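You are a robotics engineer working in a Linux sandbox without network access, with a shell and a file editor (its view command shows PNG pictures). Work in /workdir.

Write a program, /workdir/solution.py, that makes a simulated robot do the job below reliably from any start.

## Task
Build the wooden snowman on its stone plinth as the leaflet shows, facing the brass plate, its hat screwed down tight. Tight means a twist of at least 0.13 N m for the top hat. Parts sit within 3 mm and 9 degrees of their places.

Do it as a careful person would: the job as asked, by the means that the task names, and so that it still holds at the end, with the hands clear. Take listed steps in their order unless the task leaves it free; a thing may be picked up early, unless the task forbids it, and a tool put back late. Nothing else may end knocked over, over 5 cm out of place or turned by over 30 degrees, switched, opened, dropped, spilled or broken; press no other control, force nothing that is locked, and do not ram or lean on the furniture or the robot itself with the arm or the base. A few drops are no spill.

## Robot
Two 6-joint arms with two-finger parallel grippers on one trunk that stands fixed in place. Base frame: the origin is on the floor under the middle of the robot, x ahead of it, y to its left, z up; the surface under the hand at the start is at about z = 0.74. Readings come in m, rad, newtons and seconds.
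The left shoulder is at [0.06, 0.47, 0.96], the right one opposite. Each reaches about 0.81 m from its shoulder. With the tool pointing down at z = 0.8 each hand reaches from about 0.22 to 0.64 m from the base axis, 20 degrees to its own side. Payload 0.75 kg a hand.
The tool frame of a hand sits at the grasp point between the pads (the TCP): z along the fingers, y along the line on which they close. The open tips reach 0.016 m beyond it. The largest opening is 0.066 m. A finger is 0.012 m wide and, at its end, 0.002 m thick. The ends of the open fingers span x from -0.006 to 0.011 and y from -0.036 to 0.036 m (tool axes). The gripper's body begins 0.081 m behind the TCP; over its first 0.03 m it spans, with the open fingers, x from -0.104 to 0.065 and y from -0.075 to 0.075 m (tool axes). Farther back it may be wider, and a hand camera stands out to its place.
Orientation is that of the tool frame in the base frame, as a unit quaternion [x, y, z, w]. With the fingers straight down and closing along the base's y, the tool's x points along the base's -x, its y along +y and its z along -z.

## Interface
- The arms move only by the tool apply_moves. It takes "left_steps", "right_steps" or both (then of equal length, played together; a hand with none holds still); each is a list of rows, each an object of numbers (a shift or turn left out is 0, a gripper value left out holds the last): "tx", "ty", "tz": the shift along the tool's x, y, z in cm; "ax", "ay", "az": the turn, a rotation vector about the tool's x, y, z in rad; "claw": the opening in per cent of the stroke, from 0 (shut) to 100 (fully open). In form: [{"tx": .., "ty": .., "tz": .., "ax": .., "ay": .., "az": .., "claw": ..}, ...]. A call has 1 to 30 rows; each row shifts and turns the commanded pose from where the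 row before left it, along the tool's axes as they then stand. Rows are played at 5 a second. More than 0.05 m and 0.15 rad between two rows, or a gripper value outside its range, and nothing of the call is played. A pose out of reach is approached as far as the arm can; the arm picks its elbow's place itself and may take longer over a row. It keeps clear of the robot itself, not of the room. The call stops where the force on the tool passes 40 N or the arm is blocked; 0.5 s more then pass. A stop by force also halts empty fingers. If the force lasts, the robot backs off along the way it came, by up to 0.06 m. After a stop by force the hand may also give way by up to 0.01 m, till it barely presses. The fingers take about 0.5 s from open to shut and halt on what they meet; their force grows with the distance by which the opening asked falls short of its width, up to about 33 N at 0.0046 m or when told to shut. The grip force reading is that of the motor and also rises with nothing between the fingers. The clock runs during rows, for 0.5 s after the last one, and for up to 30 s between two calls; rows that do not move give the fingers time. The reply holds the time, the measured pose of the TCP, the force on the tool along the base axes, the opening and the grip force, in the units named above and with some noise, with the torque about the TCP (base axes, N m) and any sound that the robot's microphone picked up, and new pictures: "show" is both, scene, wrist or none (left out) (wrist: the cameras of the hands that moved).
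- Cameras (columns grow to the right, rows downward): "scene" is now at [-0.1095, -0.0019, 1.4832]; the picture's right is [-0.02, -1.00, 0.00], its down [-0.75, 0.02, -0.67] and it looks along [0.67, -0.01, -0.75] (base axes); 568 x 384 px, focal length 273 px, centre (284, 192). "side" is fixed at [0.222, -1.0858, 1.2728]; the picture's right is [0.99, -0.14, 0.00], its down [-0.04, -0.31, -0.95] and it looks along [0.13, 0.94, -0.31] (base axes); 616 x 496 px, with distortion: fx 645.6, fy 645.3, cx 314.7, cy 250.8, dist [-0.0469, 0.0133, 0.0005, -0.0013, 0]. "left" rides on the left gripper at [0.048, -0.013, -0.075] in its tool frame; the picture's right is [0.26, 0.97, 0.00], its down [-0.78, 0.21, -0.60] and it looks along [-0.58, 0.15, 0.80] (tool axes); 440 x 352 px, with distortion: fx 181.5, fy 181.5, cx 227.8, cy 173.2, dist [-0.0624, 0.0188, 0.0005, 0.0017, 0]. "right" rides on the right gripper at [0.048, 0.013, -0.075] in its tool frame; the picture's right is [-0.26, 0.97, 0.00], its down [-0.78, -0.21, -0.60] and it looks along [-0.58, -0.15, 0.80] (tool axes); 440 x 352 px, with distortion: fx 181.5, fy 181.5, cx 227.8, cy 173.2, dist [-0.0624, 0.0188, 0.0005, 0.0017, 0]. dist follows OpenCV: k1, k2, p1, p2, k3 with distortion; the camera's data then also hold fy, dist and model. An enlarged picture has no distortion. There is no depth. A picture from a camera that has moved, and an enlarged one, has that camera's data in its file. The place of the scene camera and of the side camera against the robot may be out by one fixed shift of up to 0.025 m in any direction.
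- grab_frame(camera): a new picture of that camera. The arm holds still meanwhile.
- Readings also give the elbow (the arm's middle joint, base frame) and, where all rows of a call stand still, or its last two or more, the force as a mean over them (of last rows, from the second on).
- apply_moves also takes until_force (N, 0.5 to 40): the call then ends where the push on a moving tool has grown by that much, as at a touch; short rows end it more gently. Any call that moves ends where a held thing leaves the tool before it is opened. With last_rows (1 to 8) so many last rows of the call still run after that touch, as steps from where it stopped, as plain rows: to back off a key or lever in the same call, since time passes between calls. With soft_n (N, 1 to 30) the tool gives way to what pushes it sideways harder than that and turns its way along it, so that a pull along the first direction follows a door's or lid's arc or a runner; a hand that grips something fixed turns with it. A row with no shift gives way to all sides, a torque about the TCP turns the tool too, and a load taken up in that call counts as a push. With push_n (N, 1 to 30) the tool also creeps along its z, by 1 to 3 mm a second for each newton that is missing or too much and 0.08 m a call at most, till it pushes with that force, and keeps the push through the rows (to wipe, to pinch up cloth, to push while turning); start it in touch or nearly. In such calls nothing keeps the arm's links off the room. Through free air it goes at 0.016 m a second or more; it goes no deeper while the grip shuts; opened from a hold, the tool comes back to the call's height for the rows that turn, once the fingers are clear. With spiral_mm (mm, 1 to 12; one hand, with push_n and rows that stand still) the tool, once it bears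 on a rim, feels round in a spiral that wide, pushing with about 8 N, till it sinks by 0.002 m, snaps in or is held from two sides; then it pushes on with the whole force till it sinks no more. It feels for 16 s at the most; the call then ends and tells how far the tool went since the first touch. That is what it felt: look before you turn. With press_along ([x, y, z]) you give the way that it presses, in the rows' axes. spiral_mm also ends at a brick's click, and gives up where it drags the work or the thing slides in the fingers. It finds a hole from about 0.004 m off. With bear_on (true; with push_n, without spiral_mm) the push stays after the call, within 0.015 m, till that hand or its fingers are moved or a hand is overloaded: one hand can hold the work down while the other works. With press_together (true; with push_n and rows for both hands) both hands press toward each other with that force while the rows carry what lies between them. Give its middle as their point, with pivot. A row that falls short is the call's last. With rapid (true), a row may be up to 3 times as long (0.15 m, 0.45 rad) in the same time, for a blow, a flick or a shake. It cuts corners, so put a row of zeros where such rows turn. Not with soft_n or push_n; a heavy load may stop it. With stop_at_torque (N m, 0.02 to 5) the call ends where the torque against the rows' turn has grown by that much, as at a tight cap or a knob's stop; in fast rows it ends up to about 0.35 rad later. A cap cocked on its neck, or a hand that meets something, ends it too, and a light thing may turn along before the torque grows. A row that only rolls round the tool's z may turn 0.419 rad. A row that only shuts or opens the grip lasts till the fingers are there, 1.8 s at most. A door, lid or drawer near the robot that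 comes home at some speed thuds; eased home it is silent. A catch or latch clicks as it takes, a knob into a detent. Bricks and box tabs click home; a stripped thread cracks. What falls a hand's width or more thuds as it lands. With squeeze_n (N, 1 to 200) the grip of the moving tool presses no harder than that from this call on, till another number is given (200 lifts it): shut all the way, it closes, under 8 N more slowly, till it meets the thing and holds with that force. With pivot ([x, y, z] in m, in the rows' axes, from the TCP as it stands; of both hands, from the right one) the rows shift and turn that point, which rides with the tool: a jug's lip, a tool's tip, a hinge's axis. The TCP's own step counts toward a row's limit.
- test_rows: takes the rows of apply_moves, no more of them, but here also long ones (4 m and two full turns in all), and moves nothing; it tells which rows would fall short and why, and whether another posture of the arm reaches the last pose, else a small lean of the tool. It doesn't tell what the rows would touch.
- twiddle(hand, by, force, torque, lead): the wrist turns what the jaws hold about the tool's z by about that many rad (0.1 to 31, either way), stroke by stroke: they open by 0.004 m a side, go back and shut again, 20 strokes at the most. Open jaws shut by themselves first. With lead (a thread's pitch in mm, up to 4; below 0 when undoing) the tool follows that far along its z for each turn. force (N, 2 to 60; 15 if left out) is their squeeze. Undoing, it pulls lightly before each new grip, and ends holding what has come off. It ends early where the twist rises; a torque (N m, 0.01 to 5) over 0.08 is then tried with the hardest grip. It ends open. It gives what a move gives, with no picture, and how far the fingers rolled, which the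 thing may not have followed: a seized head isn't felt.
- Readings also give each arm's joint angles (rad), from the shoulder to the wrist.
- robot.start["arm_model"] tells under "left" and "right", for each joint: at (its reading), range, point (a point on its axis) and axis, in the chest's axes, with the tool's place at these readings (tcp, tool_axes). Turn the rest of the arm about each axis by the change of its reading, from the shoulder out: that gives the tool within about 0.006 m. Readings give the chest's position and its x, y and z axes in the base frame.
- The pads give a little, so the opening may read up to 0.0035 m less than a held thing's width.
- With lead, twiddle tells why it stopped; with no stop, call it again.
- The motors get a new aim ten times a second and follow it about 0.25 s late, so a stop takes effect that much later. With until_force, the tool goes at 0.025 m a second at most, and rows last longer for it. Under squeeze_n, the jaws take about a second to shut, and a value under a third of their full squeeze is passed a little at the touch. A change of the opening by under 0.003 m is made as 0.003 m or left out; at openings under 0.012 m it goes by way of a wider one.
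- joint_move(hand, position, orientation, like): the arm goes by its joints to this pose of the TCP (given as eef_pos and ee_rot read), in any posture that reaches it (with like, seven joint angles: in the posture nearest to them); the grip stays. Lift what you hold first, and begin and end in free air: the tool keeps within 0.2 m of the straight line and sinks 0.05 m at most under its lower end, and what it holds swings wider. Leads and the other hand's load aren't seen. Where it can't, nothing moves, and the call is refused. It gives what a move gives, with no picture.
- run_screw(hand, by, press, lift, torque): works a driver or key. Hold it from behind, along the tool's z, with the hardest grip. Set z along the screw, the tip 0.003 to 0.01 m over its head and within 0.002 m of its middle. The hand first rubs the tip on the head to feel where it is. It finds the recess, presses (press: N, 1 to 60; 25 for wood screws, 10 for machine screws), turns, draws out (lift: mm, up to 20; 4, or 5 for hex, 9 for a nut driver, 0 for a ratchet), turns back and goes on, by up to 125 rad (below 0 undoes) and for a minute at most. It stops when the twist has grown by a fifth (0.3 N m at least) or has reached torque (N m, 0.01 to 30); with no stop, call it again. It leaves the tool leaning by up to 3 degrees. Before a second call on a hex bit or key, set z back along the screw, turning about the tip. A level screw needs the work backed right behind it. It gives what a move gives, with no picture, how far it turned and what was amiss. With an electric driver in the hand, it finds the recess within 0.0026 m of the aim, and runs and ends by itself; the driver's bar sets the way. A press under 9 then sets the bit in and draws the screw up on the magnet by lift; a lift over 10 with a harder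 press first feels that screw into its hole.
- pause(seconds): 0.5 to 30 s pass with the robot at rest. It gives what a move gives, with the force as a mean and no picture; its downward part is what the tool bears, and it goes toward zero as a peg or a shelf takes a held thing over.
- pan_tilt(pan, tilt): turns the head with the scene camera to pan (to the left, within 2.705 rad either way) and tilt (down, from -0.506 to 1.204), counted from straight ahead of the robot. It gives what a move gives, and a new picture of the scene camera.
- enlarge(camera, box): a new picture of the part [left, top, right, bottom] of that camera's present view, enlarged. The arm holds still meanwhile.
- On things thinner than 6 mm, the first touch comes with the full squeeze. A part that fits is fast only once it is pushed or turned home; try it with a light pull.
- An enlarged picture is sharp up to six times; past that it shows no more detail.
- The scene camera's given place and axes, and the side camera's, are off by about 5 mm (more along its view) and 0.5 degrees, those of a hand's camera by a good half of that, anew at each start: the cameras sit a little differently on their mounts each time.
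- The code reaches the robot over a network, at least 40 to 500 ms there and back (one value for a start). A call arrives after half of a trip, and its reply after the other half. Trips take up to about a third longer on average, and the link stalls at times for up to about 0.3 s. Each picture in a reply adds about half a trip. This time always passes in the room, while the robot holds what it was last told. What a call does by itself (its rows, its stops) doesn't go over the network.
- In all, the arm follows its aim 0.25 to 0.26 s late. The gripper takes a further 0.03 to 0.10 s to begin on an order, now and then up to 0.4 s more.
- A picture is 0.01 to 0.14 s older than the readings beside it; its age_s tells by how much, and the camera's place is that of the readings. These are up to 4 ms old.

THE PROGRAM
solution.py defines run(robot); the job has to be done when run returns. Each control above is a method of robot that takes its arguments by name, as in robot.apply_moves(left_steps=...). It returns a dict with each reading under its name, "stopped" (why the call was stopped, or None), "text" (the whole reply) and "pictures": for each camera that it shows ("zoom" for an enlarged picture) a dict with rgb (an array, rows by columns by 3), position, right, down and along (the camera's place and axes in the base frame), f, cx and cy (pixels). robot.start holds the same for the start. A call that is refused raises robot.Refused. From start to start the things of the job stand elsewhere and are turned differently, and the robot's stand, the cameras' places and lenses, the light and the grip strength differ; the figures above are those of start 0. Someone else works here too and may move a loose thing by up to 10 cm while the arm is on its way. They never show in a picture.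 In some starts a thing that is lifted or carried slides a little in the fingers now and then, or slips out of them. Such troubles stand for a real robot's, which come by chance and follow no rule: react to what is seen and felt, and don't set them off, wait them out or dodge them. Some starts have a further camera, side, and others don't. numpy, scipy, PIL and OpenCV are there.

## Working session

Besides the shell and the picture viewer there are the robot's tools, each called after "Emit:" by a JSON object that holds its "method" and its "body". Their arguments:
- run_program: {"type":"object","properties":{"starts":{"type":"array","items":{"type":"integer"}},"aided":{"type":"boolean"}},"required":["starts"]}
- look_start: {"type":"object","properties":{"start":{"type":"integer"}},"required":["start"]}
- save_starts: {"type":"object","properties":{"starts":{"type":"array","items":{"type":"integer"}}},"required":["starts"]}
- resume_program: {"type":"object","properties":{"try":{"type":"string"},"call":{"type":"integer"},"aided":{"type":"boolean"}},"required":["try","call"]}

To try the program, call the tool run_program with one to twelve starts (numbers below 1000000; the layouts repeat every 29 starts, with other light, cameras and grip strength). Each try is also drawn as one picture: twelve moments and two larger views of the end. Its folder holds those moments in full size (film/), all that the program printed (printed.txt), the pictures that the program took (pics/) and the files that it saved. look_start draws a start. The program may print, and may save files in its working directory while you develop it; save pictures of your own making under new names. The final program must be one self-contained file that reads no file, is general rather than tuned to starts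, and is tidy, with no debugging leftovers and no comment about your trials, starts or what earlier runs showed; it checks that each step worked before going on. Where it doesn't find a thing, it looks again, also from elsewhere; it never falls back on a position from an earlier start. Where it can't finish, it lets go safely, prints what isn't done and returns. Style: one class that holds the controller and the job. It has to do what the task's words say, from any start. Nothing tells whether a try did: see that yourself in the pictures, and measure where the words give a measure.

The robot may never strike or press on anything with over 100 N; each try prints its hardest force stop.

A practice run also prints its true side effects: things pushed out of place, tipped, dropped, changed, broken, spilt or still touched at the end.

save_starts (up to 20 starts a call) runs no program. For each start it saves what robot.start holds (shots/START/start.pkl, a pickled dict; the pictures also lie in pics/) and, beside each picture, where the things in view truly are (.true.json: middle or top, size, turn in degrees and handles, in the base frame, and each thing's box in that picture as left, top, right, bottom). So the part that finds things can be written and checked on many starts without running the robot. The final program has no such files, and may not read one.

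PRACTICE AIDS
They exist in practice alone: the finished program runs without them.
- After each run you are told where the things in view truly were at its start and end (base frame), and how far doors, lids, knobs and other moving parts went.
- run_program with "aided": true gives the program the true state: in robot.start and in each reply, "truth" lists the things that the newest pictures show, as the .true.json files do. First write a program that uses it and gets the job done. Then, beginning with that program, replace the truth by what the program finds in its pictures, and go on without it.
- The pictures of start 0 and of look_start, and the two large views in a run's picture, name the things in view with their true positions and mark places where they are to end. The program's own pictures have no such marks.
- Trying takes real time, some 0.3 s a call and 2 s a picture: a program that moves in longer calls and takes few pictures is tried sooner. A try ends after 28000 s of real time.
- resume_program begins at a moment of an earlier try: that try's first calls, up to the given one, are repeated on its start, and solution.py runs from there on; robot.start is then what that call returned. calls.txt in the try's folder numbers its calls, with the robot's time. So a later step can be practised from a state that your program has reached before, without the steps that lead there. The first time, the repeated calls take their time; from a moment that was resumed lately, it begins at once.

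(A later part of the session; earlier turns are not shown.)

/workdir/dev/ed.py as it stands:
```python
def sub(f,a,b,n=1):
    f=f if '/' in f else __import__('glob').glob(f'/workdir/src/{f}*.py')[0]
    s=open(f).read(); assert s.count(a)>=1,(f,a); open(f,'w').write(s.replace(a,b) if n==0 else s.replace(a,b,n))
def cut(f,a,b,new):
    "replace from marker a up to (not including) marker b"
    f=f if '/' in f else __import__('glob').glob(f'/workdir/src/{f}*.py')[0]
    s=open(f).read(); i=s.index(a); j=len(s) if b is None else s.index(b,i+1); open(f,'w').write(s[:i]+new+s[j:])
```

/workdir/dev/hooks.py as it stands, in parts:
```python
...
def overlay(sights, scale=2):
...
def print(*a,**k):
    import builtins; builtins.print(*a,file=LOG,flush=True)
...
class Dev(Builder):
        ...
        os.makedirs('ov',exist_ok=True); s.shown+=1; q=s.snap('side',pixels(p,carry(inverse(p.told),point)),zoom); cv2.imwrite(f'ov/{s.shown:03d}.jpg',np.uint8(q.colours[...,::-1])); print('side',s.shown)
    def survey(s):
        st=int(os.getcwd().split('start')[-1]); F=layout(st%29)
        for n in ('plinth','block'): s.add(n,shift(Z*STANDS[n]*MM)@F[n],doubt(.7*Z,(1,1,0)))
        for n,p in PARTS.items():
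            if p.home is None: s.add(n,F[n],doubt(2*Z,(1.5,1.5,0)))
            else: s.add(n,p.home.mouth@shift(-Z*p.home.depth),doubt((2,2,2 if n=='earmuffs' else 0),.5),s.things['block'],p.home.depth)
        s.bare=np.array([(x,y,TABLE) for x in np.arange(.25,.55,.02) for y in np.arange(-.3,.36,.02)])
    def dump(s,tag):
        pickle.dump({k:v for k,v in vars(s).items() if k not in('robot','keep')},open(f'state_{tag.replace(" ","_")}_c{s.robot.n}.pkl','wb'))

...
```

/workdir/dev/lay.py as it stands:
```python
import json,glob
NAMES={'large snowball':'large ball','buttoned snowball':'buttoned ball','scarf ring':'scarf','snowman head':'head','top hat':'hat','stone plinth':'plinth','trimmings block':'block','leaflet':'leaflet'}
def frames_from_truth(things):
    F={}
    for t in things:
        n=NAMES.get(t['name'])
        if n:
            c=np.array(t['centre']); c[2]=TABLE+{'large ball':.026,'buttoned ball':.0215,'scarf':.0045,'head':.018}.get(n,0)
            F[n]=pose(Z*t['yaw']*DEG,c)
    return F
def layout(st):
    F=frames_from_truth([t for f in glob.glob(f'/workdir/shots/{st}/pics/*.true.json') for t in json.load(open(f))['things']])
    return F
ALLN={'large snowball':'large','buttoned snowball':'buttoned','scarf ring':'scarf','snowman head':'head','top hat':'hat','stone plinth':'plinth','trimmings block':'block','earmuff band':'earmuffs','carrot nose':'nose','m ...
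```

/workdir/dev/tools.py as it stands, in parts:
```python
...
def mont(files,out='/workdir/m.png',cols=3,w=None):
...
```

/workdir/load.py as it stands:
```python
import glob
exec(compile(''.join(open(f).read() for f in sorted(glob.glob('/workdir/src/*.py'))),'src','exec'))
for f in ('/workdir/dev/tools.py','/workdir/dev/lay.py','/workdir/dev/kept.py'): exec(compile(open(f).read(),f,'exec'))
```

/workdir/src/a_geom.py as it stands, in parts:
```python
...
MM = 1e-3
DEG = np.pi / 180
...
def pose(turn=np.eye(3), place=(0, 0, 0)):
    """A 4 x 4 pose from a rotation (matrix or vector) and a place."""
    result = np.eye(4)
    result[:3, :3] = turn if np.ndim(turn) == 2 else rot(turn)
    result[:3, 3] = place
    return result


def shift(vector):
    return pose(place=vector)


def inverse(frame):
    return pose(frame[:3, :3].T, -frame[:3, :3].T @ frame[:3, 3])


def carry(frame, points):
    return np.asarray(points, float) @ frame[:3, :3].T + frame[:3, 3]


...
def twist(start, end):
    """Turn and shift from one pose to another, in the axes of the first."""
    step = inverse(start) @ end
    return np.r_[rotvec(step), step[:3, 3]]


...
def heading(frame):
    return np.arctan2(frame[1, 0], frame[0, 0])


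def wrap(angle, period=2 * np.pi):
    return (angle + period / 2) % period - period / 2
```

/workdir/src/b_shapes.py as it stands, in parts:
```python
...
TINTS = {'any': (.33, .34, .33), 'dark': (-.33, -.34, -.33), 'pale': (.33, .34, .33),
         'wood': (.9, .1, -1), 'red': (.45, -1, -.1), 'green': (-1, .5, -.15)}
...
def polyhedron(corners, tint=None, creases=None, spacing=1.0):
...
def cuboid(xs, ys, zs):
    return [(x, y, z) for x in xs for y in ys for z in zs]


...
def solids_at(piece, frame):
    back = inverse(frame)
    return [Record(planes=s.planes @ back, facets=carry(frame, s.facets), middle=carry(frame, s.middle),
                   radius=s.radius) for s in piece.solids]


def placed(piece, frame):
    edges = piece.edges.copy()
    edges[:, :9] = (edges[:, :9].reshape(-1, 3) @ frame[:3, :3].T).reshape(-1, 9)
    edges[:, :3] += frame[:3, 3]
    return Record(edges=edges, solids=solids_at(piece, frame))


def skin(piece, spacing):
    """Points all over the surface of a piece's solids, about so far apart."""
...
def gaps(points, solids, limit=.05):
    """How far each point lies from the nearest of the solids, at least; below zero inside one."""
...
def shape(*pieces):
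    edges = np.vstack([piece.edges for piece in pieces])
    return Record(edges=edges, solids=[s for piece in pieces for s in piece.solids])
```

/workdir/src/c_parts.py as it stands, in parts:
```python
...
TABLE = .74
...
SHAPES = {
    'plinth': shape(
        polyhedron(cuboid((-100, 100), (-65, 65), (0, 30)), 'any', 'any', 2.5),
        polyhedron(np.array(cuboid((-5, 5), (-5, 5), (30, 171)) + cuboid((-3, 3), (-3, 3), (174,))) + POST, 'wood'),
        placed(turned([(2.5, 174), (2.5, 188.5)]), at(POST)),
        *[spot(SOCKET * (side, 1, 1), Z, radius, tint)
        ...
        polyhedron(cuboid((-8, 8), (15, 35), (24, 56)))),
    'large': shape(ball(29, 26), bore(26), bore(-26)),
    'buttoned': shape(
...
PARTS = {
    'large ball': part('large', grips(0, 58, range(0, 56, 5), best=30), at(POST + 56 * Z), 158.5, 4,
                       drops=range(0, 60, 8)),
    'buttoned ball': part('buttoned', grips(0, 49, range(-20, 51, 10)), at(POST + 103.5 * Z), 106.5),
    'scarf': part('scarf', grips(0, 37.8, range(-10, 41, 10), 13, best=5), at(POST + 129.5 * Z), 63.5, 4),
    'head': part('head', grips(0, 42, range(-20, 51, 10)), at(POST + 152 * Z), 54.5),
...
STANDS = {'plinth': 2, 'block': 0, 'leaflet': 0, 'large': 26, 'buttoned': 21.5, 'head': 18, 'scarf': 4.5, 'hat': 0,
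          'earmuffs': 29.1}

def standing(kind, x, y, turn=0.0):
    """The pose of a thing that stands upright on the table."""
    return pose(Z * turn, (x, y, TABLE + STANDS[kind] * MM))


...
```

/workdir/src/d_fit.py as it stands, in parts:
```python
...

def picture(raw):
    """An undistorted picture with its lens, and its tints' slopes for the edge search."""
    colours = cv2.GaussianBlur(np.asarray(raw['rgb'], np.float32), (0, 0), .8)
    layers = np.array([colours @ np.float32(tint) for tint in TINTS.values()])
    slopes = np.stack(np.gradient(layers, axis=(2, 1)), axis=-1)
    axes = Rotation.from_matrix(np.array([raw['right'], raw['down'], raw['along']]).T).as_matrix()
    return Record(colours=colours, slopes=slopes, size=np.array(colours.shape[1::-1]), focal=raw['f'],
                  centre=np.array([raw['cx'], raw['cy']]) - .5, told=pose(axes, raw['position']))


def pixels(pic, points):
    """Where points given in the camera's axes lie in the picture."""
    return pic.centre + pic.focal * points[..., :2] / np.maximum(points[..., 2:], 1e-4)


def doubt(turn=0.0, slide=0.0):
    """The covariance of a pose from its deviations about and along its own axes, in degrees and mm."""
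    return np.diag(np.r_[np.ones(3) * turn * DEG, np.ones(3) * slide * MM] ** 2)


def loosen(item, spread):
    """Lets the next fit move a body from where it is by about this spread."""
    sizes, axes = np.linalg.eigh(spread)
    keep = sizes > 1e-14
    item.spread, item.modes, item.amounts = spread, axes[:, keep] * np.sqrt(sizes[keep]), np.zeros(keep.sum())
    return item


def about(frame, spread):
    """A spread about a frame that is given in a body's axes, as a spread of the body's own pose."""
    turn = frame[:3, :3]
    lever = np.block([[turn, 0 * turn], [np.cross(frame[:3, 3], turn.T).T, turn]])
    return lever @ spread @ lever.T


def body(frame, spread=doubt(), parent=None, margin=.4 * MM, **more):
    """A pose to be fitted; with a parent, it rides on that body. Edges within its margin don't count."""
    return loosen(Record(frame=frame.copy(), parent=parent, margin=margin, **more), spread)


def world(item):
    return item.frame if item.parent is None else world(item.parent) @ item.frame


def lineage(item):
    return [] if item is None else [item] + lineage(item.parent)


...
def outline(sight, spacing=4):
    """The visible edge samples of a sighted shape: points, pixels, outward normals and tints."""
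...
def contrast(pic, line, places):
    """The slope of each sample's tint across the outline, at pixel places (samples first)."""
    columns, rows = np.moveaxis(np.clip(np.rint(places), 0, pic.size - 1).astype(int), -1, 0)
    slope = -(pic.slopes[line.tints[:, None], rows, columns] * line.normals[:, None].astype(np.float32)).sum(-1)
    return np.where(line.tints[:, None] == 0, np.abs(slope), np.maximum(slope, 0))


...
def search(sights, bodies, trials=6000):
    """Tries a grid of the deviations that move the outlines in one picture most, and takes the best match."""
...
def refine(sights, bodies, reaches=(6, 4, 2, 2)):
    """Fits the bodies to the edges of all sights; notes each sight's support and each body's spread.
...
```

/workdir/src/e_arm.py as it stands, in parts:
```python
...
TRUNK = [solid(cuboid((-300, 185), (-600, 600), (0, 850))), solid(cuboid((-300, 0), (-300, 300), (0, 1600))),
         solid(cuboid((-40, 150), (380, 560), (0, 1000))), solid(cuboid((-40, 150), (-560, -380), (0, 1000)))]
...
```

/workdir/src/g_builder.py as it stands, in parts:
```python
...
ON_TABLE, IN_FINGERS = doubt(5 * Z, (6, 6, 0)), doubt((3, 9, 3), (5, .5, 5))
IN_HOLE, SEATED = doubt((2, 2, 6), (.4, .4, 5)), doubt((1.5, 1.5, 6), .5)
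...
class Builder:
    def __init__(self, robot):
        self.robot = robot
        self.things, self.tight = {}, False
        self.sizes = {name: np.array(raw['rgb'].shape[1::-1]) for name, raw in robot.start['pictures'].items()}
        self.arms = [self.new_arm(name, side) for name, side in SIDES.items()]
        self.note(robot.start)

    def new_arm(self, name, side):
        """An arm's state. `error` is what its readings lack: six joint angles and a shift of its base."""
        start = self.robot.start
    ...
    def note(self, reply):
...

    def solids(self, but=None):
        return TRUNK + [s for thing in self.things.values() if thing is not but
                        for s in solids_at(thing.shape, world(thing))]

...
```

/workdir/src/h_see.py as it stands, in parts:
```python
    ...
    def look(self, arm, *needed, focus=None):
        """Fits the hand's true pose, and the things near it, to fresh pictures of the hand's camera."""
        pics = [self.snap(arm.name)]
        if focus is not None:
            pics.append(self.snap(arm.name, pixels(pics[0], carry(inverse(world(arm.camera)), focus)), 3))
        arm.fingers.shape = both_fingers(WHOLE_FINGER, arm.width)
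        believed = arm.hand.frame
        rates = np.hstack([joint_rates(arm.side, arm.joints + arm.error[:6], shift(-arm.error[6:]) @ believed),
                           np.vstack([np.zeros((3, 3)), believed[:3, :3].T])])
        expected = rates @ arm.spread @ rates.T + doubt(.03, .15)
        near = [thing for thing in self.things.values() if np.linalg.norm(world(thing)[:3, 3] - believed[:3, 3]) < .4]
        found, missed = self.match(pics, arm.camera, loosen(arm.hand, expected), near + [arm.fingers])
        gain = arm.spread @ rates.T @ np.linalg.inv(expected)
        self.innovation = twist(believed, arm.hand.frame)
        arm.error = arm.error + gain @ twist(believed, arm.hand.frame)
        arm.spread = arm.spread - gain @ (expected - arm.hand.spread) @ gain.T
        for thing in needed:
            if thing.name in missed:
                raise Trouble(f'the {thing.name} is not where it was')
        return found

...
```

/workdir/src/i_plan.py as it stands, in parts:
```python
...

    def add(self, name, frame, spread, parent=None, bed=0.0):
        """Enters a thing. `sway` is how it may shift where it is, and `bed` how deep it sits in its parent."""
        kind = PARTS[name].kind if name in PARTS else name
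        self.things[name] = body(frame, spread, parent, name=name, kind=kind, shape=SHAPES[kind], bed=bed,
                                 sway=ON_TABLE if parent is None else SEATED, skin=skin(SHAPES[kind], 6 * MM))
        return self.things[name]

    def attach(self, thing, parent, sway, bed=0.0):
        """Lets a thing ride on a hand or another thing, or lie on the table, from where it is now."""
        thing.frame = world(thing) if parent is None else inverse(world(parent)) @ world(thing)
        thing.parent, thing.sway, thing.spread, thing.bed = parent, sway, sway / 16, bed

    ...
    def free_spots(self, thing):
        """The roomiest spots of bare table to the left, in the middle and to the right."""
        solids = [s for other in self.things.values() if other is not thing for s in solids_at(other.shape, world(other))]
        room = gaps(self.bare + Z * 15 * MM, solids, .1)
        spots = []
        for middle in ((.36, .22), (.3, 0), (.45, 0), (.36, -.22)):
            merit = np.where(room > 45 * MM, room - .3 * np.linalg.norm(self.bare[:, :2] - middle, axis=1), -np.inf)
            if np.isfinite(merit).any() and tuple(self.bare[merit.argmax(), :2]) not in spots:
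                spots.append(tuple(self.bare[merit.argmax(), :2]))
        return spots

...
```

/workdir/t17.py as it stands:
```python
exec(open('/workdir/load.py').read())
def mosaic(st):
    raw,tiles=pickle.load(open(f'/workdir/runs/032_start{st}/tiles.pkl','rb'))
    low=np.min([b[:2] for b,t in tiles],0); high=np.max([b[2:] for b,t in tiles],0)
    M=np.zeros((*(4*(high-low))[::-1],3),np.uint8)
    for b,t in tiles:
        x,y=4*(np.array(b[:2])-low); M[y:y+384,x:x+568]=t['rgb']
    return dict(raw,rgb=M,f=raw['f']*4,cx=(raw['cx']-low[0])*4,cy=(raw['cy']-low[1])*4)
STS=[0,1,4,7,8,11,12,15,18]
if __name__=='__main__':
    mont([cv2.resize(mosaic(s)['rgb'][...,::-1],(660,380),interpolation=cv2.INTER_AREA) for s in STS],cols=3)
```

View /workdir/m.png

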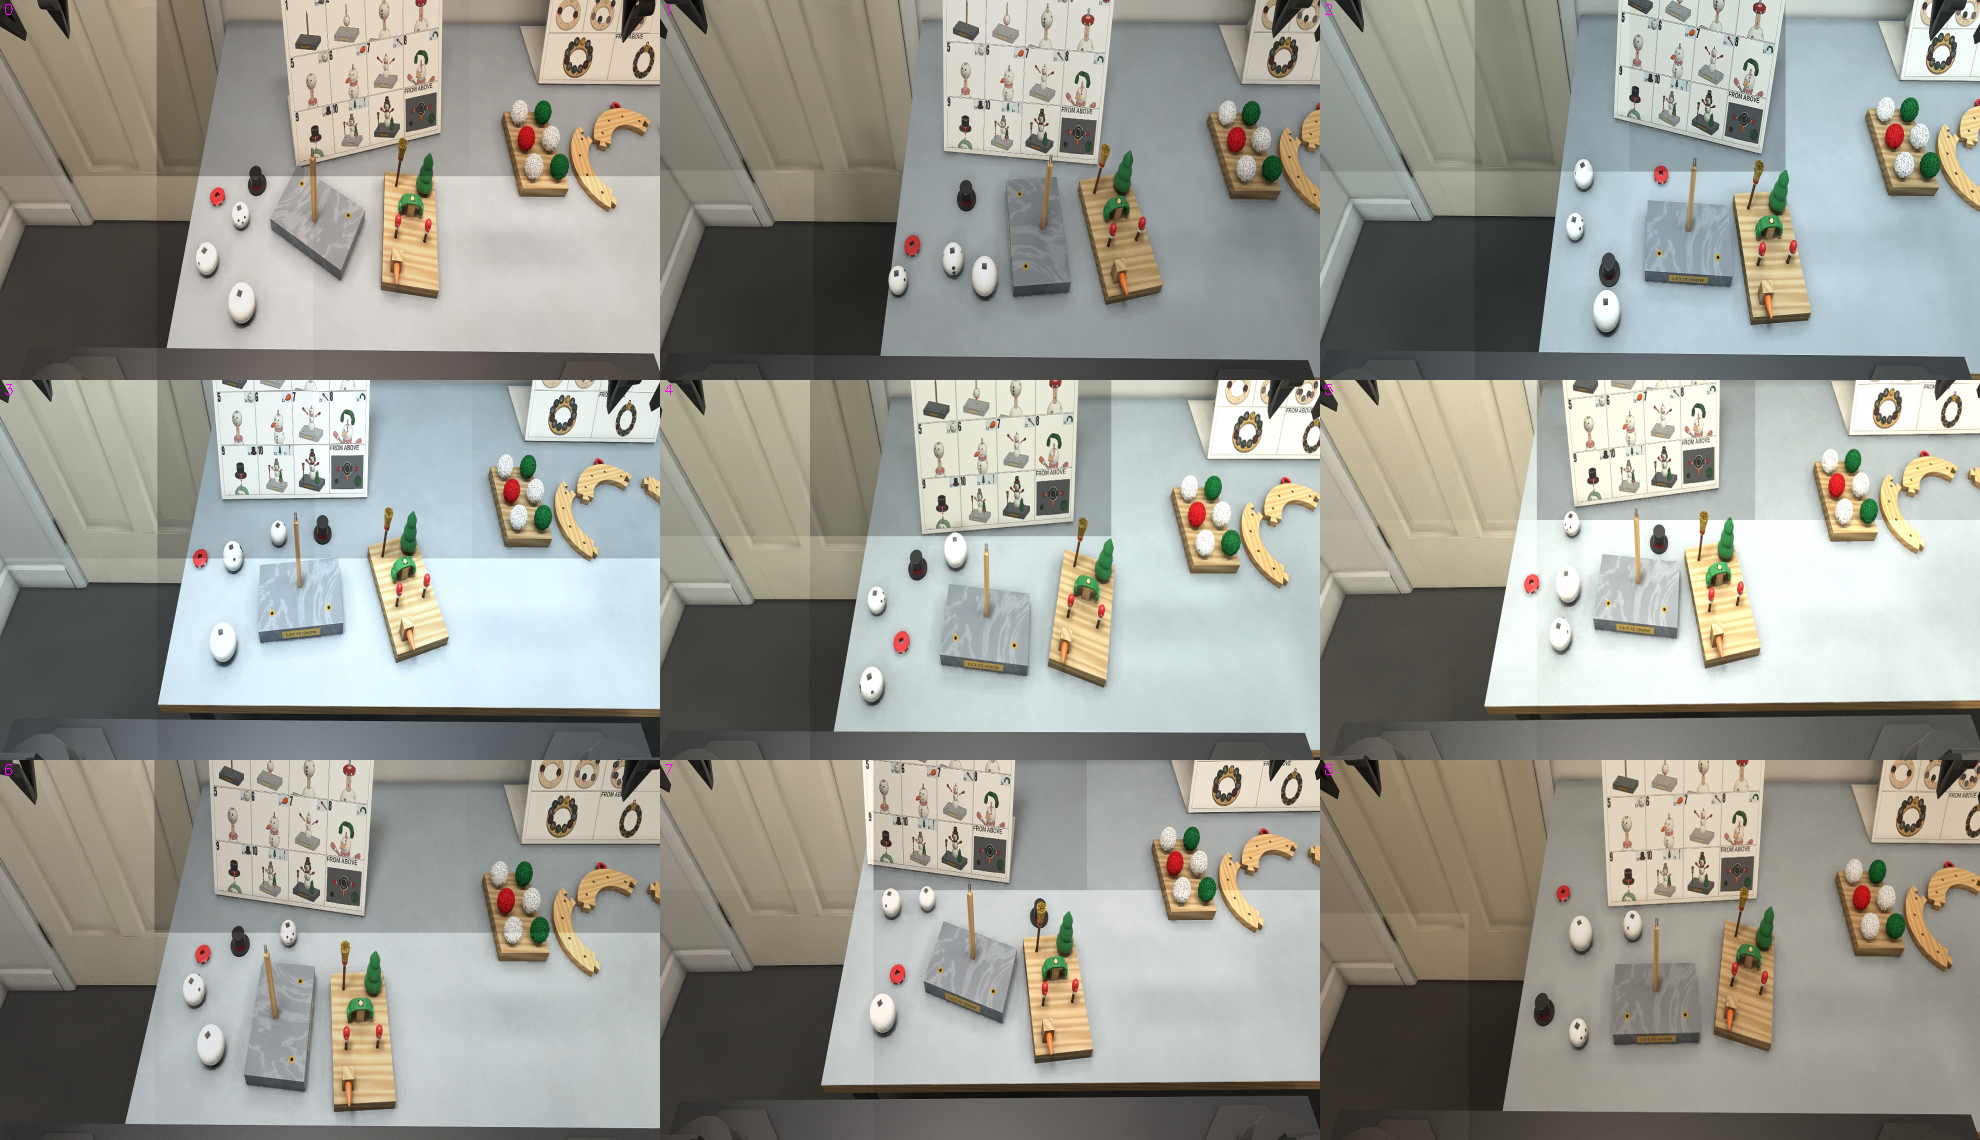

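```bash
cd /workdir; cat > /tmp/e.py <<'EOF'
exec(open('/workdir/dev/ed.py').read())
cut('d_','def picture(','def pixels(','''def lens_picture(rgb, focal, centre, told):
    """An undistorted picture with its lens, and its tints' slopes for the edge search."""
    colours = cv2.GaussianBlur(np.asarray(rgb, np.float32), (0, 0), .8)
    layers = np.array([colours @ np.float32(tint) for tint in TINTS.values()])
    return Record(colours=colours, slopes=np.stack(np.gradient(layers, axis=(2, 1)), axis=-1),
                  size=np.array(colours.shape[1::-1]), focal=focal, centre=centre, told=told)


def picture(raw):
    axes = Rotation.from_matrix(np.array([raw['right'], raw['down'], raw['along']]).T).as_matrix()
    return lens_picture(raw['rgb'], raw['f'], np.array([raw['cx'], raw['cy']]) - .5, pose(axes, raw['position']))


def shrunk(pic, factor):
    small = cv2.resize(pic.colours, None, fx=1 / factor, fy=1 / factor, interpolation=cv2.INTER_AREA)
    return lens_picture(small, pic.focal / factor, (pic.centre + .5) / factor - .5, pic.told)


''')
open('/workdir/src/d_fit.py','a').write('''

def merit(sight):
    """The samples of an outline that lie on an edge, less those that don't."""
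    line = outline(sight, 2)
    slope = contrast(sight.pic, line, line.places[:, None])
    return (slope / (slope + 6) - .35).sum()


def turn_to_fit(sight, count):
    """Gives a body the best of so many turns about its axis."""
    frames, merits = [sight.body.frame @ pose(Z * turn * 2 * np.pi / count) for turn in range(count)], []
    for sight.body.frame in frames:
        merits.append(merit(sight))
    sight.body.frame = frames[np.argmax(merits)]


def scan(pic, camera, item, rests, spots, count):
    """The likeliest poses of a body that rests in one of some ways at one of many spots."""
    to_camera, sight = inverse(world(camera)), Record(pic=pic, camera=camera, body=item, screens=[])
    scores, cells = np.zeros((len(rests), len(spots))), (spots[:, :2] // .2) @ (1, 100)
    for cell in np.unique(cells):
        inside = np.flatnonzero(cells == cell)
        middle = spots[inside].mean(0)
        offsets = np.float32((spots[inside] - middle) @ to_camera[:3, :3].T)
        for row, rest in enumerate(rests):
            item.frame = shift(middle) @ rest
            line = outline(sight, 2)
            if len(line.points) > 8:
                line = Record(**{name: values[::1 + len(values) // 70] for name, values in vars(line).items()})
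                points = np.float32(carry(to_camera @ item.frame, line.points))
                slope = contrast(pic, line, pixels(pic, points[:, None] + offsets))
                weights = np.where(line.tints == 0, .5, 1)
                scores[row, inside] = weights @ (slope / (slope + 6)) / weights.sum()
    frames = []
    while len(frames) < count and scores.max() > 0:
        row, spot = np.unravel_index(scores.argmax(), scores.shape)
        frames.append(shift(spots[spot]) @ rests[row])
        alike = np.linalg.norm(rests[:, :3, :3] - rests[row, :3, :3], axis=(1, 2)) < .8
        scores[np.ix_(alike, np.linalg.norm(spots - spots[spot], axis=1) < 15 * MM)] = 0
    return frames
''')
sub('c_',"    'large': shape(","""    'leaflet': shape(polyhedron([(x, y, z) for x in (-210, 210) for y, z in ((-96, 0), (-94, 0), (38, 265))], 'any', None, 4),
                     polyhedron([(x, y, z) for x in (-210, 210) for y, z in ((-93, 0), (96, 0), (40, 262))])),
    'large': shape(""")
EOF
python3 /tmp/e.py
cat > t18.py <<'EOF'
exec(open('/workdir/t17.py').read().split("if __name__")[0])
import re
def mosaic(st):
    raw,tiles=pickle.load(open(f'/workdir/runs/032_start{st}/tiles.pkl','rb'))
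    low=np.min([b[:2] for b,t in tiles],0); high=np.max([b[2:] for b,t in tiles],0)
    M=np.zeros((*(4*(high-low))[::-1],3),np.float32)
    for b,t in tiles:
        x,y=4*(np.array(b[:2])-low); small=cv2.resize(t['rgb'],(142,96),interpolation=cv2.INTER_AREA).astype(float)
        g=np.median((raw['rgb'][b[1]:b[3],b[0]:b[2]]+1.)/(small+1),axis=(0,1))
        M[y:y+384,x:x+568]=t['rgb']*g
    return picture(dict(raw,rgb=M,f=raw['f']*4,cx=(raw['cx']-low[0])*4,cy=(raw['cy']-low[1])*4))
if __name__=='__main__':
  ims=[]
  for st in (1,4,7,12):
    pic=mosaic(st); F=layout(st); cam=body(pic.told,doubt(.5,15))
    B={n:body(shift(Z*STANDS[n]*MM*(n=='plinth'))@F[n],shape=SHAPES[PARTS[n].kind if n in PARTS else n]) for n in F}
    S=[Record(pic=pic,camera=cam,body=b,screens=[]) for n,b in B.items()]
    S0=[s for s in S if s.body is not B.get('leaflet')]
    search(S0,[cam]); loosen(cam,doubt(.5,10)); search(S0,[cam]); refine(S0,[cam],(8,6,4,2,2))
    print(st,(cam.frame[:3,3]-pic.told[:3,3])*1e3,twist(pic.told,cam.frame)[:3]/DEG,{n:round(s.support,2) for n,s in zip(B,S) if hasattr(s,'support')})
    ims.append(overlay(S,1)[:,450:1450])
  mont(ims,cols=2)
EOF
python3 t18.py
```

```text
Traceback (most recent call last):
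  File "/workdir/t18.py", line 16, in <module>
    B={n:body(shift(Z*STANDS[n]*MM*(n=='plinth'))@F[n],shape=SHAPES[PARTS[n].kind if n in PARTS else n]) for n in F}
                      ~~~~~~^^^
KeyError: 'large ball'
```

View /workdir/m.png

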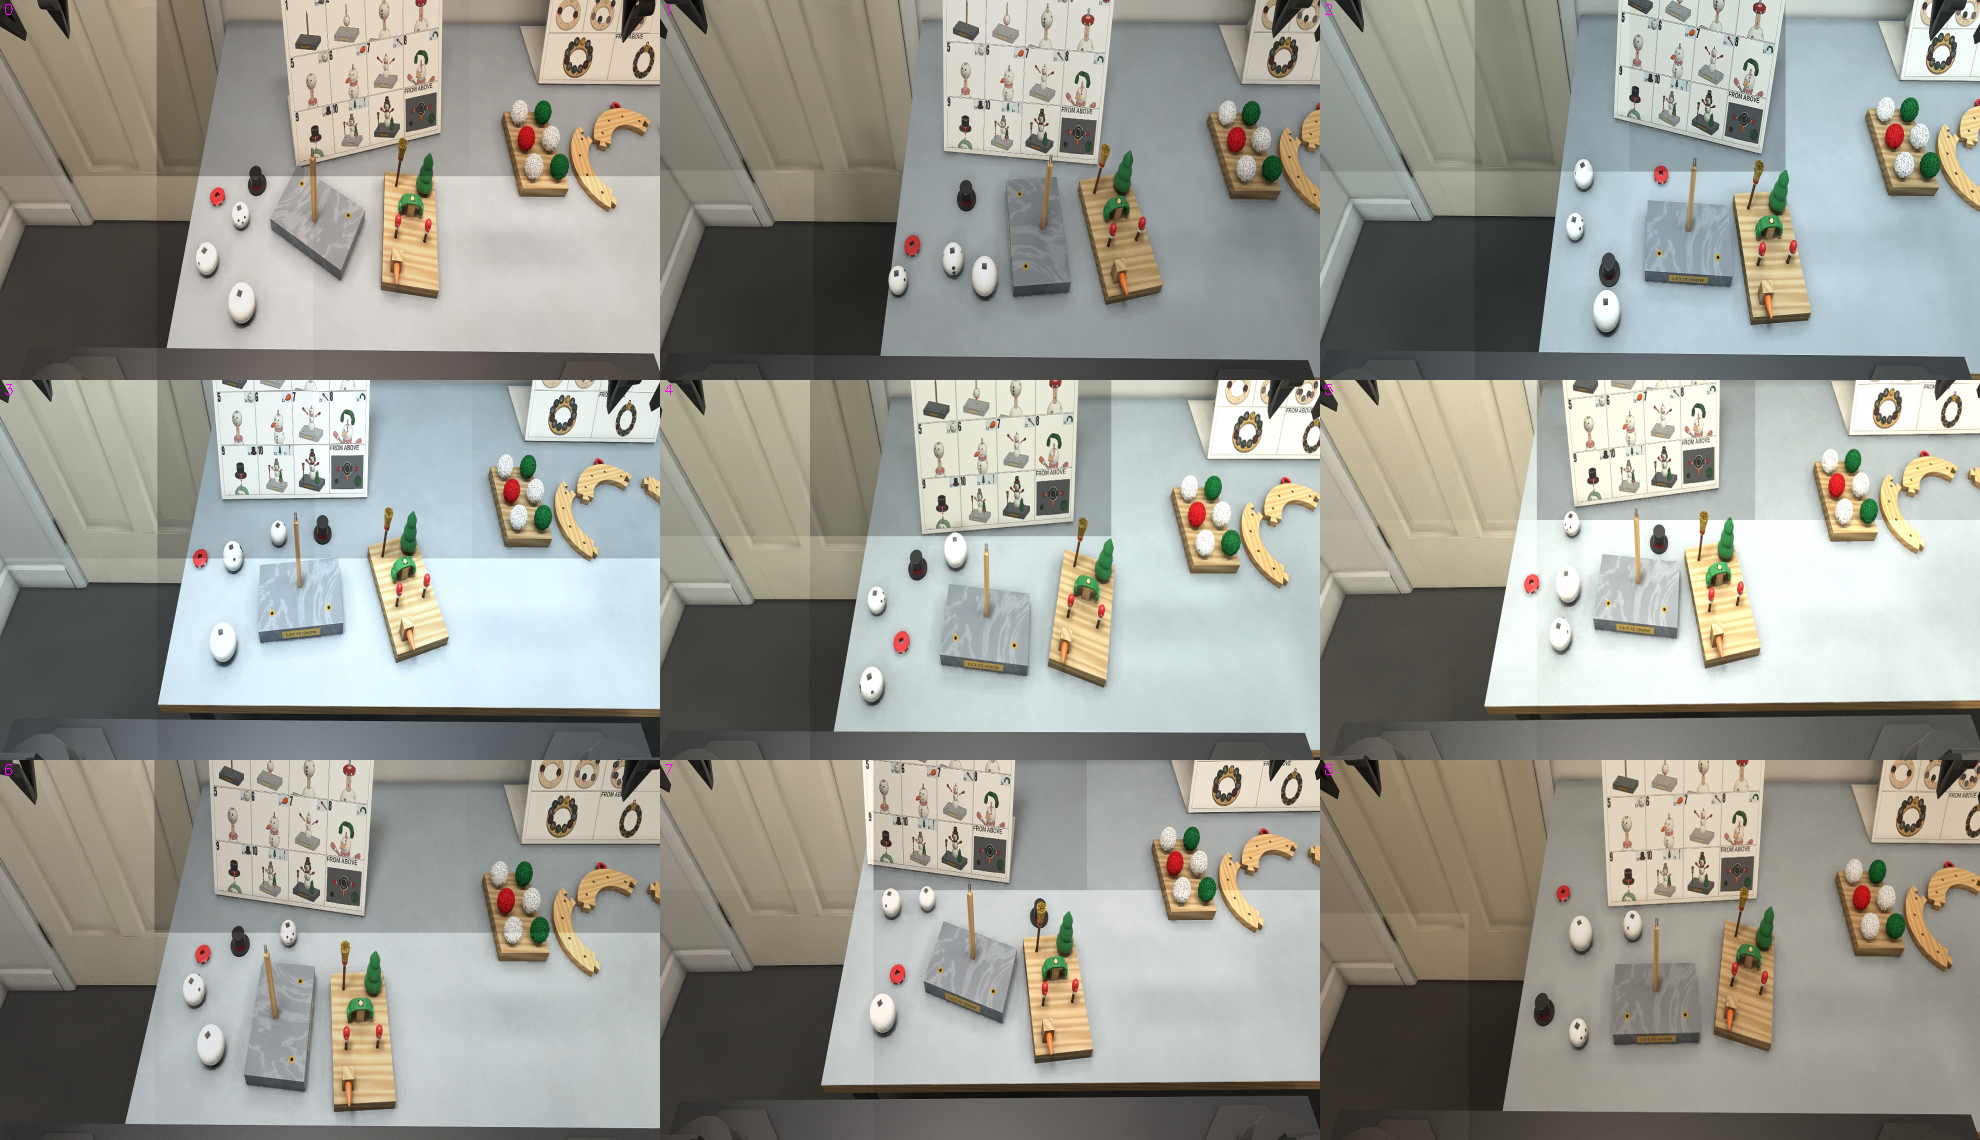

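```bash
cd /workdir; sed -i "s/Z\*STANDS\[n\]\*MM\*(n=='plinth')/Z*2*MM*(n=='plinth')/" t18.py; python3 t18.py && echo OK
```

```text
1 [ 6.2826 -6.1309  0.7544] [ 0.4524 -0.031  -0.2295] {'plinth': np.float64(0.89), 'large ball': np.float64(0.92), 'buttoned ball': np.float64(0.95), 'head': np.float64(0.97), 'scarf': np.float64(0.84), 'hat': np.float64(0.87), 'block': np.float64(0.91)}
4 [ 9.5487 -7.5221  6.4054] [-0.255   0.1088 -0.4741] {'plinth': np.float64(0.95), 'large ball': np.float64(1.0), 'buttoned ball': np.float64(0.96), 'head': np.float64(0.91), 'scarf': np.float64(0.81), 'hat': np.float64(0.85), 'block': np.float64(0.91)}
7 [-10.5675   0.0447   9.7143] [-0.1294  0.3481 -0.3188] {'plinth': np.float64(0.91), 'large ball': np.float64(0.98), 'buttoned ball': np.float64(0.94), 'head': np.float64(0.83), 'scarf': np.float64(0.83), 'hat': np.float64(0.89), 'block': np.float64(0.92)}
12 [ 22.4341 -12.8026  -8.1209] [ 0.4791 -0.7074 -0.0975] {'plinth': np.float64(0.95), 'large ball': np.float64(1.0), 'buttoned ball': np.float64(0.94), 'head': np.float64(0.94), 'scarf': np.float64(0.78), 'hat': np.float64(0.88), 'block': np.float64(0.91)}
OK
```

View /workdir/m.png

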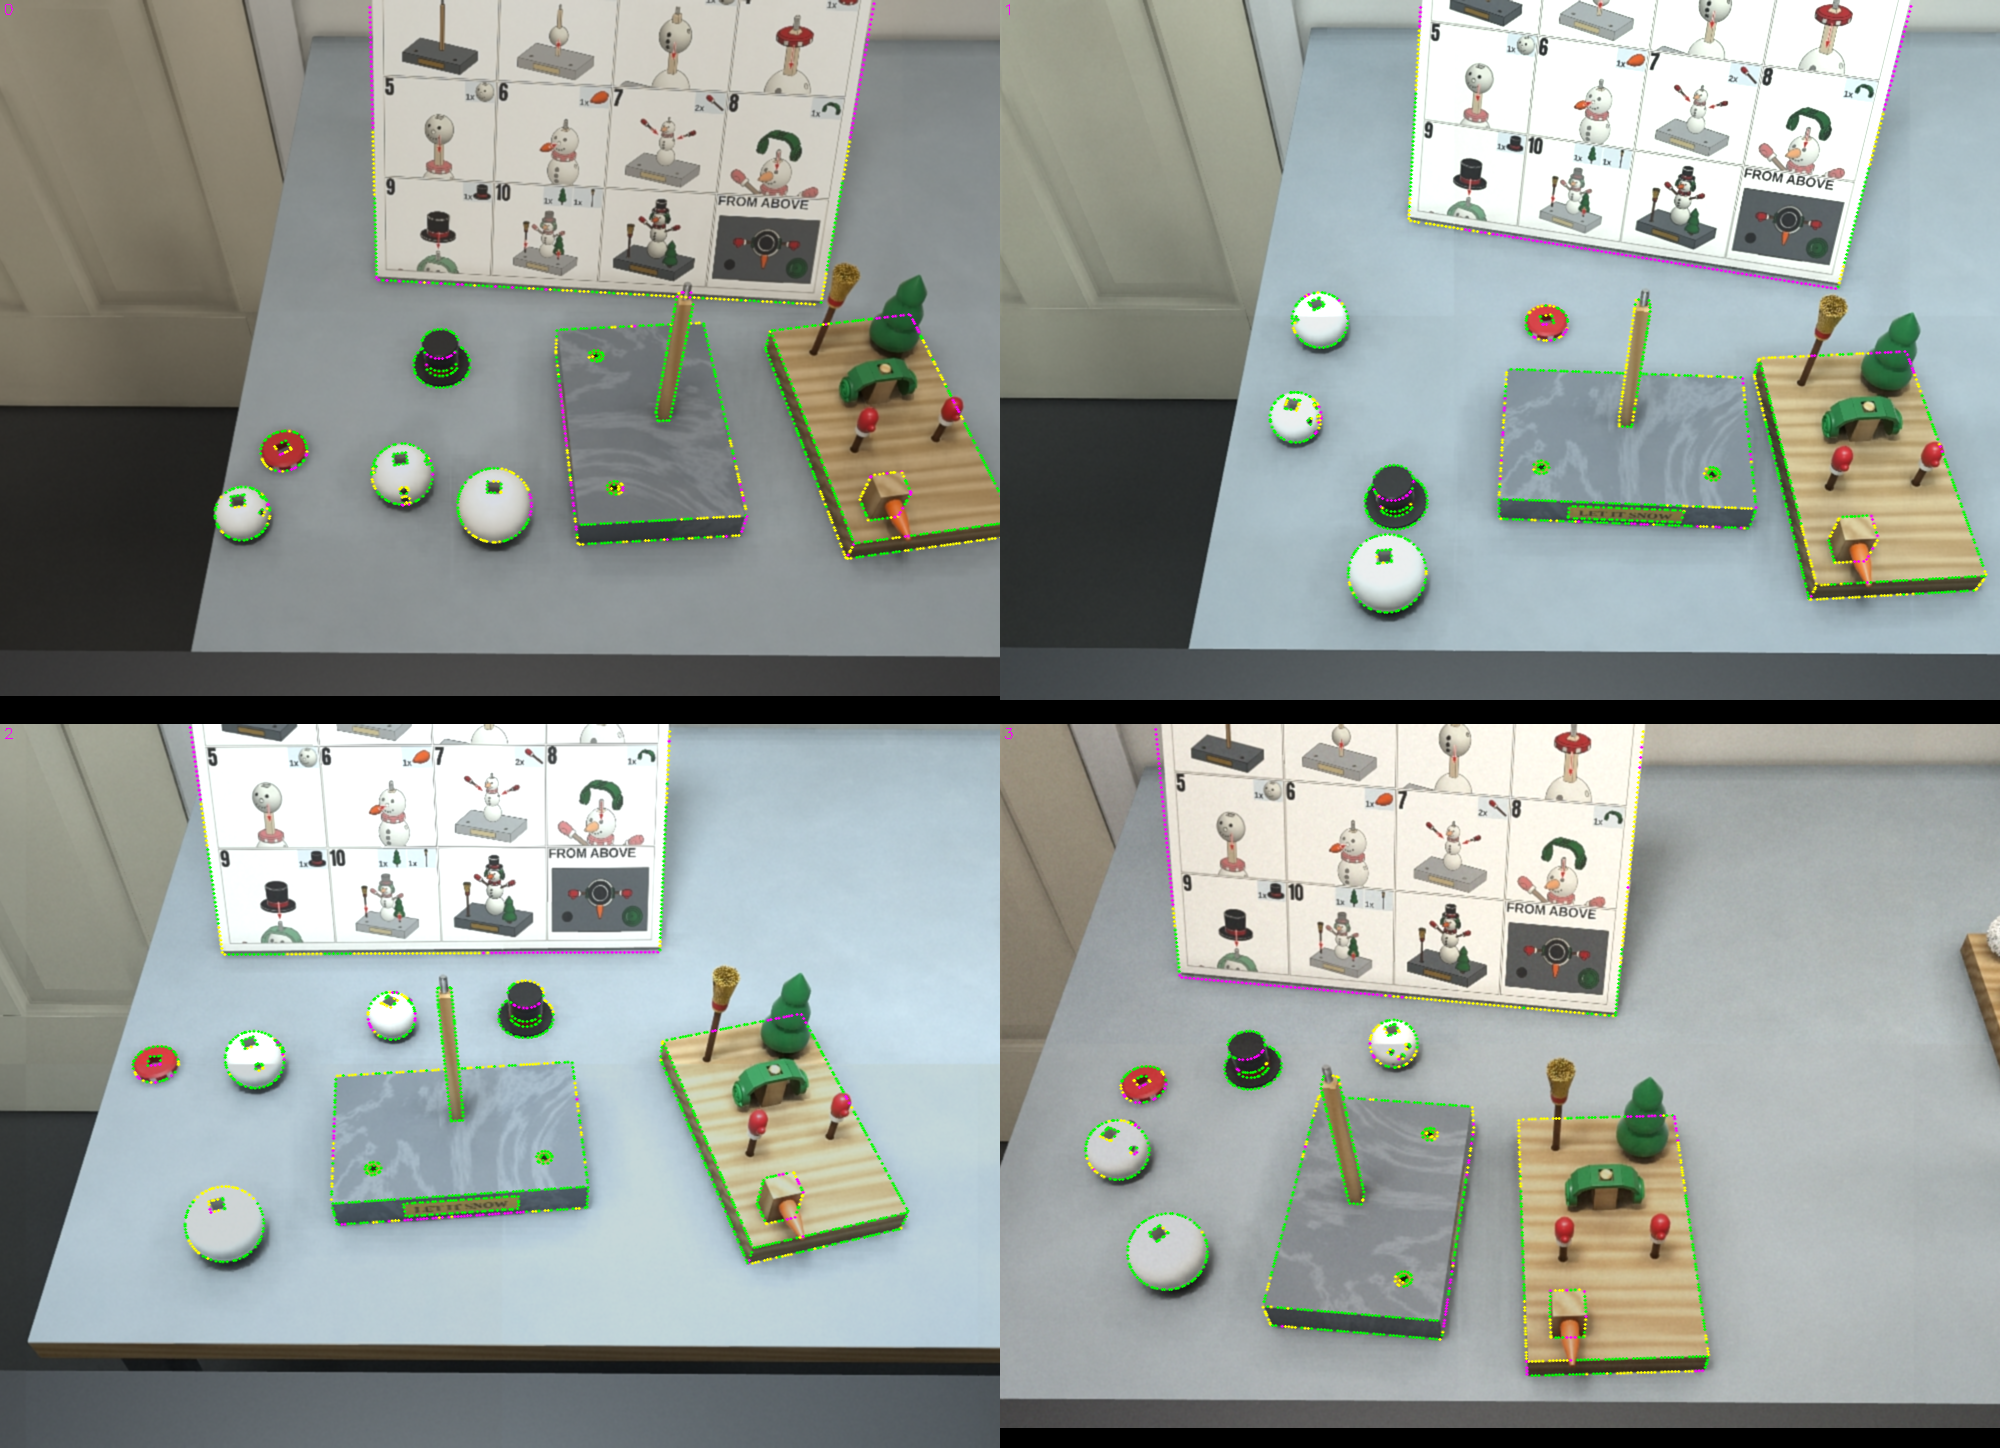

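```bash
cd /workdir; cat > /tmp/e.py <<'EOF'
exec(open('/workdir/dev/ed.py').read())
sub('c_',"(38, 265)","(41, 264)"); sub('c_',"(40, 262)","(43, 262)")
sub('c_','def standing(','''FLOOR_PLAN = (.2, .72), (-.5, .5)


def standing(''') if 0 else None
sub('g_',"""        return TRUNK + [s for thing in self.things.values() if thing is not but
                        for s in solids_at(thing.shape, world(thing))]""","""        return TRUNK + [s for thing in self.known() if thing is not but for s in solids_at(thing.shape, world(thing))]""")
sub('g_',"    def solids(self","""    def known(self):
        return [thing for thing in self.things.values() if not any(item.lost for item in lineage(thing))]

    def solids(self""")
sub('d_',"parent=parent, margin=margin, **more)","parent=parent, margin=margin, lost=False, **more)")
sub('h_',"""near = [thing for thing in self.things.values() if np.linalg.norm(world(thing)[:3, 3] - believed[:3, 3]) < .4]""",
"""near = [thing for thing in self.known()
                if thing.kind != 'leaflet' and np.linalg.norm(world(thing)[:3, 3] - believed[:3, 3]) < .4]""")
sub('i_',"for other in self.things.values() if other is not thing for s","for other in self.known() if other is not thing for s")
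EOF
python3 /tmp/e.py
cat > src/h_tsurvey.py <<'EOF'
    # ------------------------------------------------------------ finding things

    def panorama(self):
        """A sharp picture of the table from the head, pieced together from enlarged ones at one brightness."""
        raw = self.note(self.robot.pan_tilt(pan=0, tilt=.95))['pictures']['scene']
        whole, zoom = picture(raw), 4
        corners = pixels(whole, carry(inverse(whole.told), cuboid((.15, .8), (-.56, .56), (TABLE, TABLE + .19))))
        low, high = np.maximum(corners.min(0), 0).astype(int), np.minimum(corners.max(0), whole.size).astype(int)
        step = whole.size // zoom
        canvas = np.zeros((*(zoom * (high - low))[::-1], 3), np.float32)
        starts = [np.linspace(first, last - size, int(np.ceil((last - first) / size))).astype(int).tolist()
                  for first, last, size in zip(low, high, step)]
        for left, top in itertools.product(*starts):
            box = [left, top, left + int(step[0]), top + int(step[1])]
            tile = np.float32(self.robot.enlarge(camera='scene', box=box)['pictures']['zoom']['rgb'])
            small = cv2.resize(tile, tuple(step.tolist()), interpolation=cv2.INTER_AREA)
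            gain = np.median((raw['rgb'][top:box[3], left:box[2]] + 1.0) / (small + 1), axis=(0, 1))
            (x, y), (width, height) = zoom * ((left, top) - low), zoom * step
            canvas[y:y + height, x:x + width] = cv2.resize(tile, (width, height)) * gain
        return lens_picture(canvas, whole.focal * zoom, (whole.centre + .5 - low) * zoom - .5, whole.told)

    def seek(self, pic, camera, thing, middle, reach):
        """Searches a picture for a lost thing, with all that rides on it, on the table around a point."""
        riders = [other for other in self.things.values() if any(item is thing for item in lineage(other))]
        probe = body(np.eye(4), shape=shape(*[placed(other.shape, inverse(world(thing)) @ world(other)) for other in riders]))
        big = thing.name not in PARTS
        pitch = (6 if big else 3) * MM
        spots = np.stack(np.meshgrid(*[np.arange(at_ - size, at_ + size, pitch) for at_, size in zip(middle, reach)], 0), -1).reshape(-1, 3)
        spots = spots[gaps(spots + Z * (TABLE + 10 * MM), self.solids()[len(TRUNK):]) > 10 * MM]
        turns = np.linspace(-np.pi, np.pi, 60, endpoint=False) if big else (0, .5, 1)
        rests = np.array([standing(thing.kind, 0, 0, turn) for turn in turns])
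        scale = pic.focal / np.linalg.norm(world(camera)[:3, 3] - (*middle, TABLE))
        sight = Record(pic=pic, camera=camera, body=probe, screens=self.known())
        before, results = (camera.frame, camera.spread), []
        for probe.frame in scan(shrunk(pic, max(1, .8 * pitch * scale)), camera, probe, rests, spots, 6):
            camera.frame = before[0]
            bodies = [loosen(probe, doubt(2 * Z * big, (4, 4, 0))), loosen(camera, before[1])]
            search([sight], [probe])
            refine([sight], bodies)
            if not big:
                turn_to_fit(sight, 72)
                refine([sight], [loosen(probe, doubt(4 * Z, (1, 1, 0)))], (2, 2))
            results.append((sight.support * (sight.count > 15), probe.frame, camera.frame, camera.spread))
        print('seek', thing.name, [round(float(r[0]), 2) for r in results])
        support, frame, *fitted = max(results, key=lambda result: result[0], default=(0, None))
        camera.frame, camera.spread = fitted if support > .65 else before
        if support > .65:
            thing.frame, thing.parent, thing.lost = frame, None, False
            self.attach(thing, None, ON_TABLE)

    def survey(self):
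        """Parks the arms and finds the lost things in the head camera's view."""
        for arm in self.arms:
            self.park(arm)
        pic = self.panorama()
        self.head = body(pic.told, about(pose(pic.told[:3, :3].T), doubt((.4, .4, 0), (0, 0, 14))))
        for thing in self.things.values():
            if thing.lost:
                self.seek(pic, self.head, thing, *((.72, 0), (.16, .35)) if thing.kind == 'leaflet' else ((.45, 0), (.25, .5)))

EOF
cat > /tmp/e.py <<'EOF'
exec(open('/workdir/dev/ed.py').read())
sub('g_',"        self.note(robot.start)\n","""        self.note(robot.start)
        for name in ('plinth', 'block', 'leaflet', *PARTS):
            self.add(name)
""")
cut('i_',"    def add(self","    def attach(",'''    def add(self, name):
        """Enters a thing: a trimming at its home on the block, any other as yet to be found."""
        kind, home = (PARTS[name].kind, PARTS[name].home) if name in PARTS else (name, None)
        thing = self.things[name] = body(np.eye(4), name=name, kind=kind, shape=SHAPES[kind], skin=skin(SHAPES[kind], 6 * MM))
        thing.lost = home is None
        if home:
            thing.frame = home.mouth @ shift(-Z * home.depth)
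            thing.parent, thing.bed = self.things[home.host], home.depth
            thing.sway, thing.spread = SEATED, doubt((2, 2, 2 * (kind == 'earmuffs')), .5)

''')
sub('i_','''        """Lets a thing ride on a hand or another thing, or lie on the table, from where it is now."""''','''        """Lets a thing ride on a hand or another thing, or lie on the table, from where it is now.
        `sway` is how it may shift there, and `bed` how deep it sits in its parent."""''')
h='/workdir/dev/hooks.py'
cut(h,"    def survey(s):","    def dump","")
EOF
python3 /tmp/e.py
cat > t19.py <<'EOF'
exec(open('/workdir/t18.py').read().split("if __name__")[0])
class R:
    def __init__(s,st):
        s.start=pickle.load(open(f'shots/{st}/start.pkl','rb')); s.raw,s.tiles=pickle.load(open(f'/workdir/runs/032_start{st}/tiles.pkl','rb')); s.st=st
class T(Builder):
    def park(s,arm): pass
    def panorama(s): s.pic=mosaic(s.robot.st); return s.pic
ims=[]
for st in map(int,sys.argv[1:] or STS):
    t=time.time(); b=T(R(st)); b.survey(); F=layout(st); print(st,'time',round(time.time()-t,1),'dz',(b.head.frame-b.pic.told)[2,3].round(4))
    for n,f in F.items():
        th=b.things[n]; per=np.pi/2 if n in('large ball','scarf') else .001 if n=='hat' else 2*np.pi
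        print('     ',n,'LOST' if th.lost else ((th.frame[:2,3]-f[:2,3])*1e3).round(0), round(wrap(heading(th.frame)-heading(f),per)/DEG),end=';')
    print()
EOF
timeout 560 python3 t19.py 0 11 15
```

```text
Traceback (most recent call last):
  File "/workdir/t19.py", line 1, in <module>
    exec(open('/workdir/t18.py').read().split("if __name__")[0])
    ~~~~^^^^^^^^^^^^^^^^^^^^^^^^^^^^^^^^^^^^^^^^^^^^^^^^^^^^^^^^
  File "<string>", line 1
    exec(open('/workdir/t17.py').read().split("
                                              ^
SyntaxError: unterminated string literal (detected at line 1)
```

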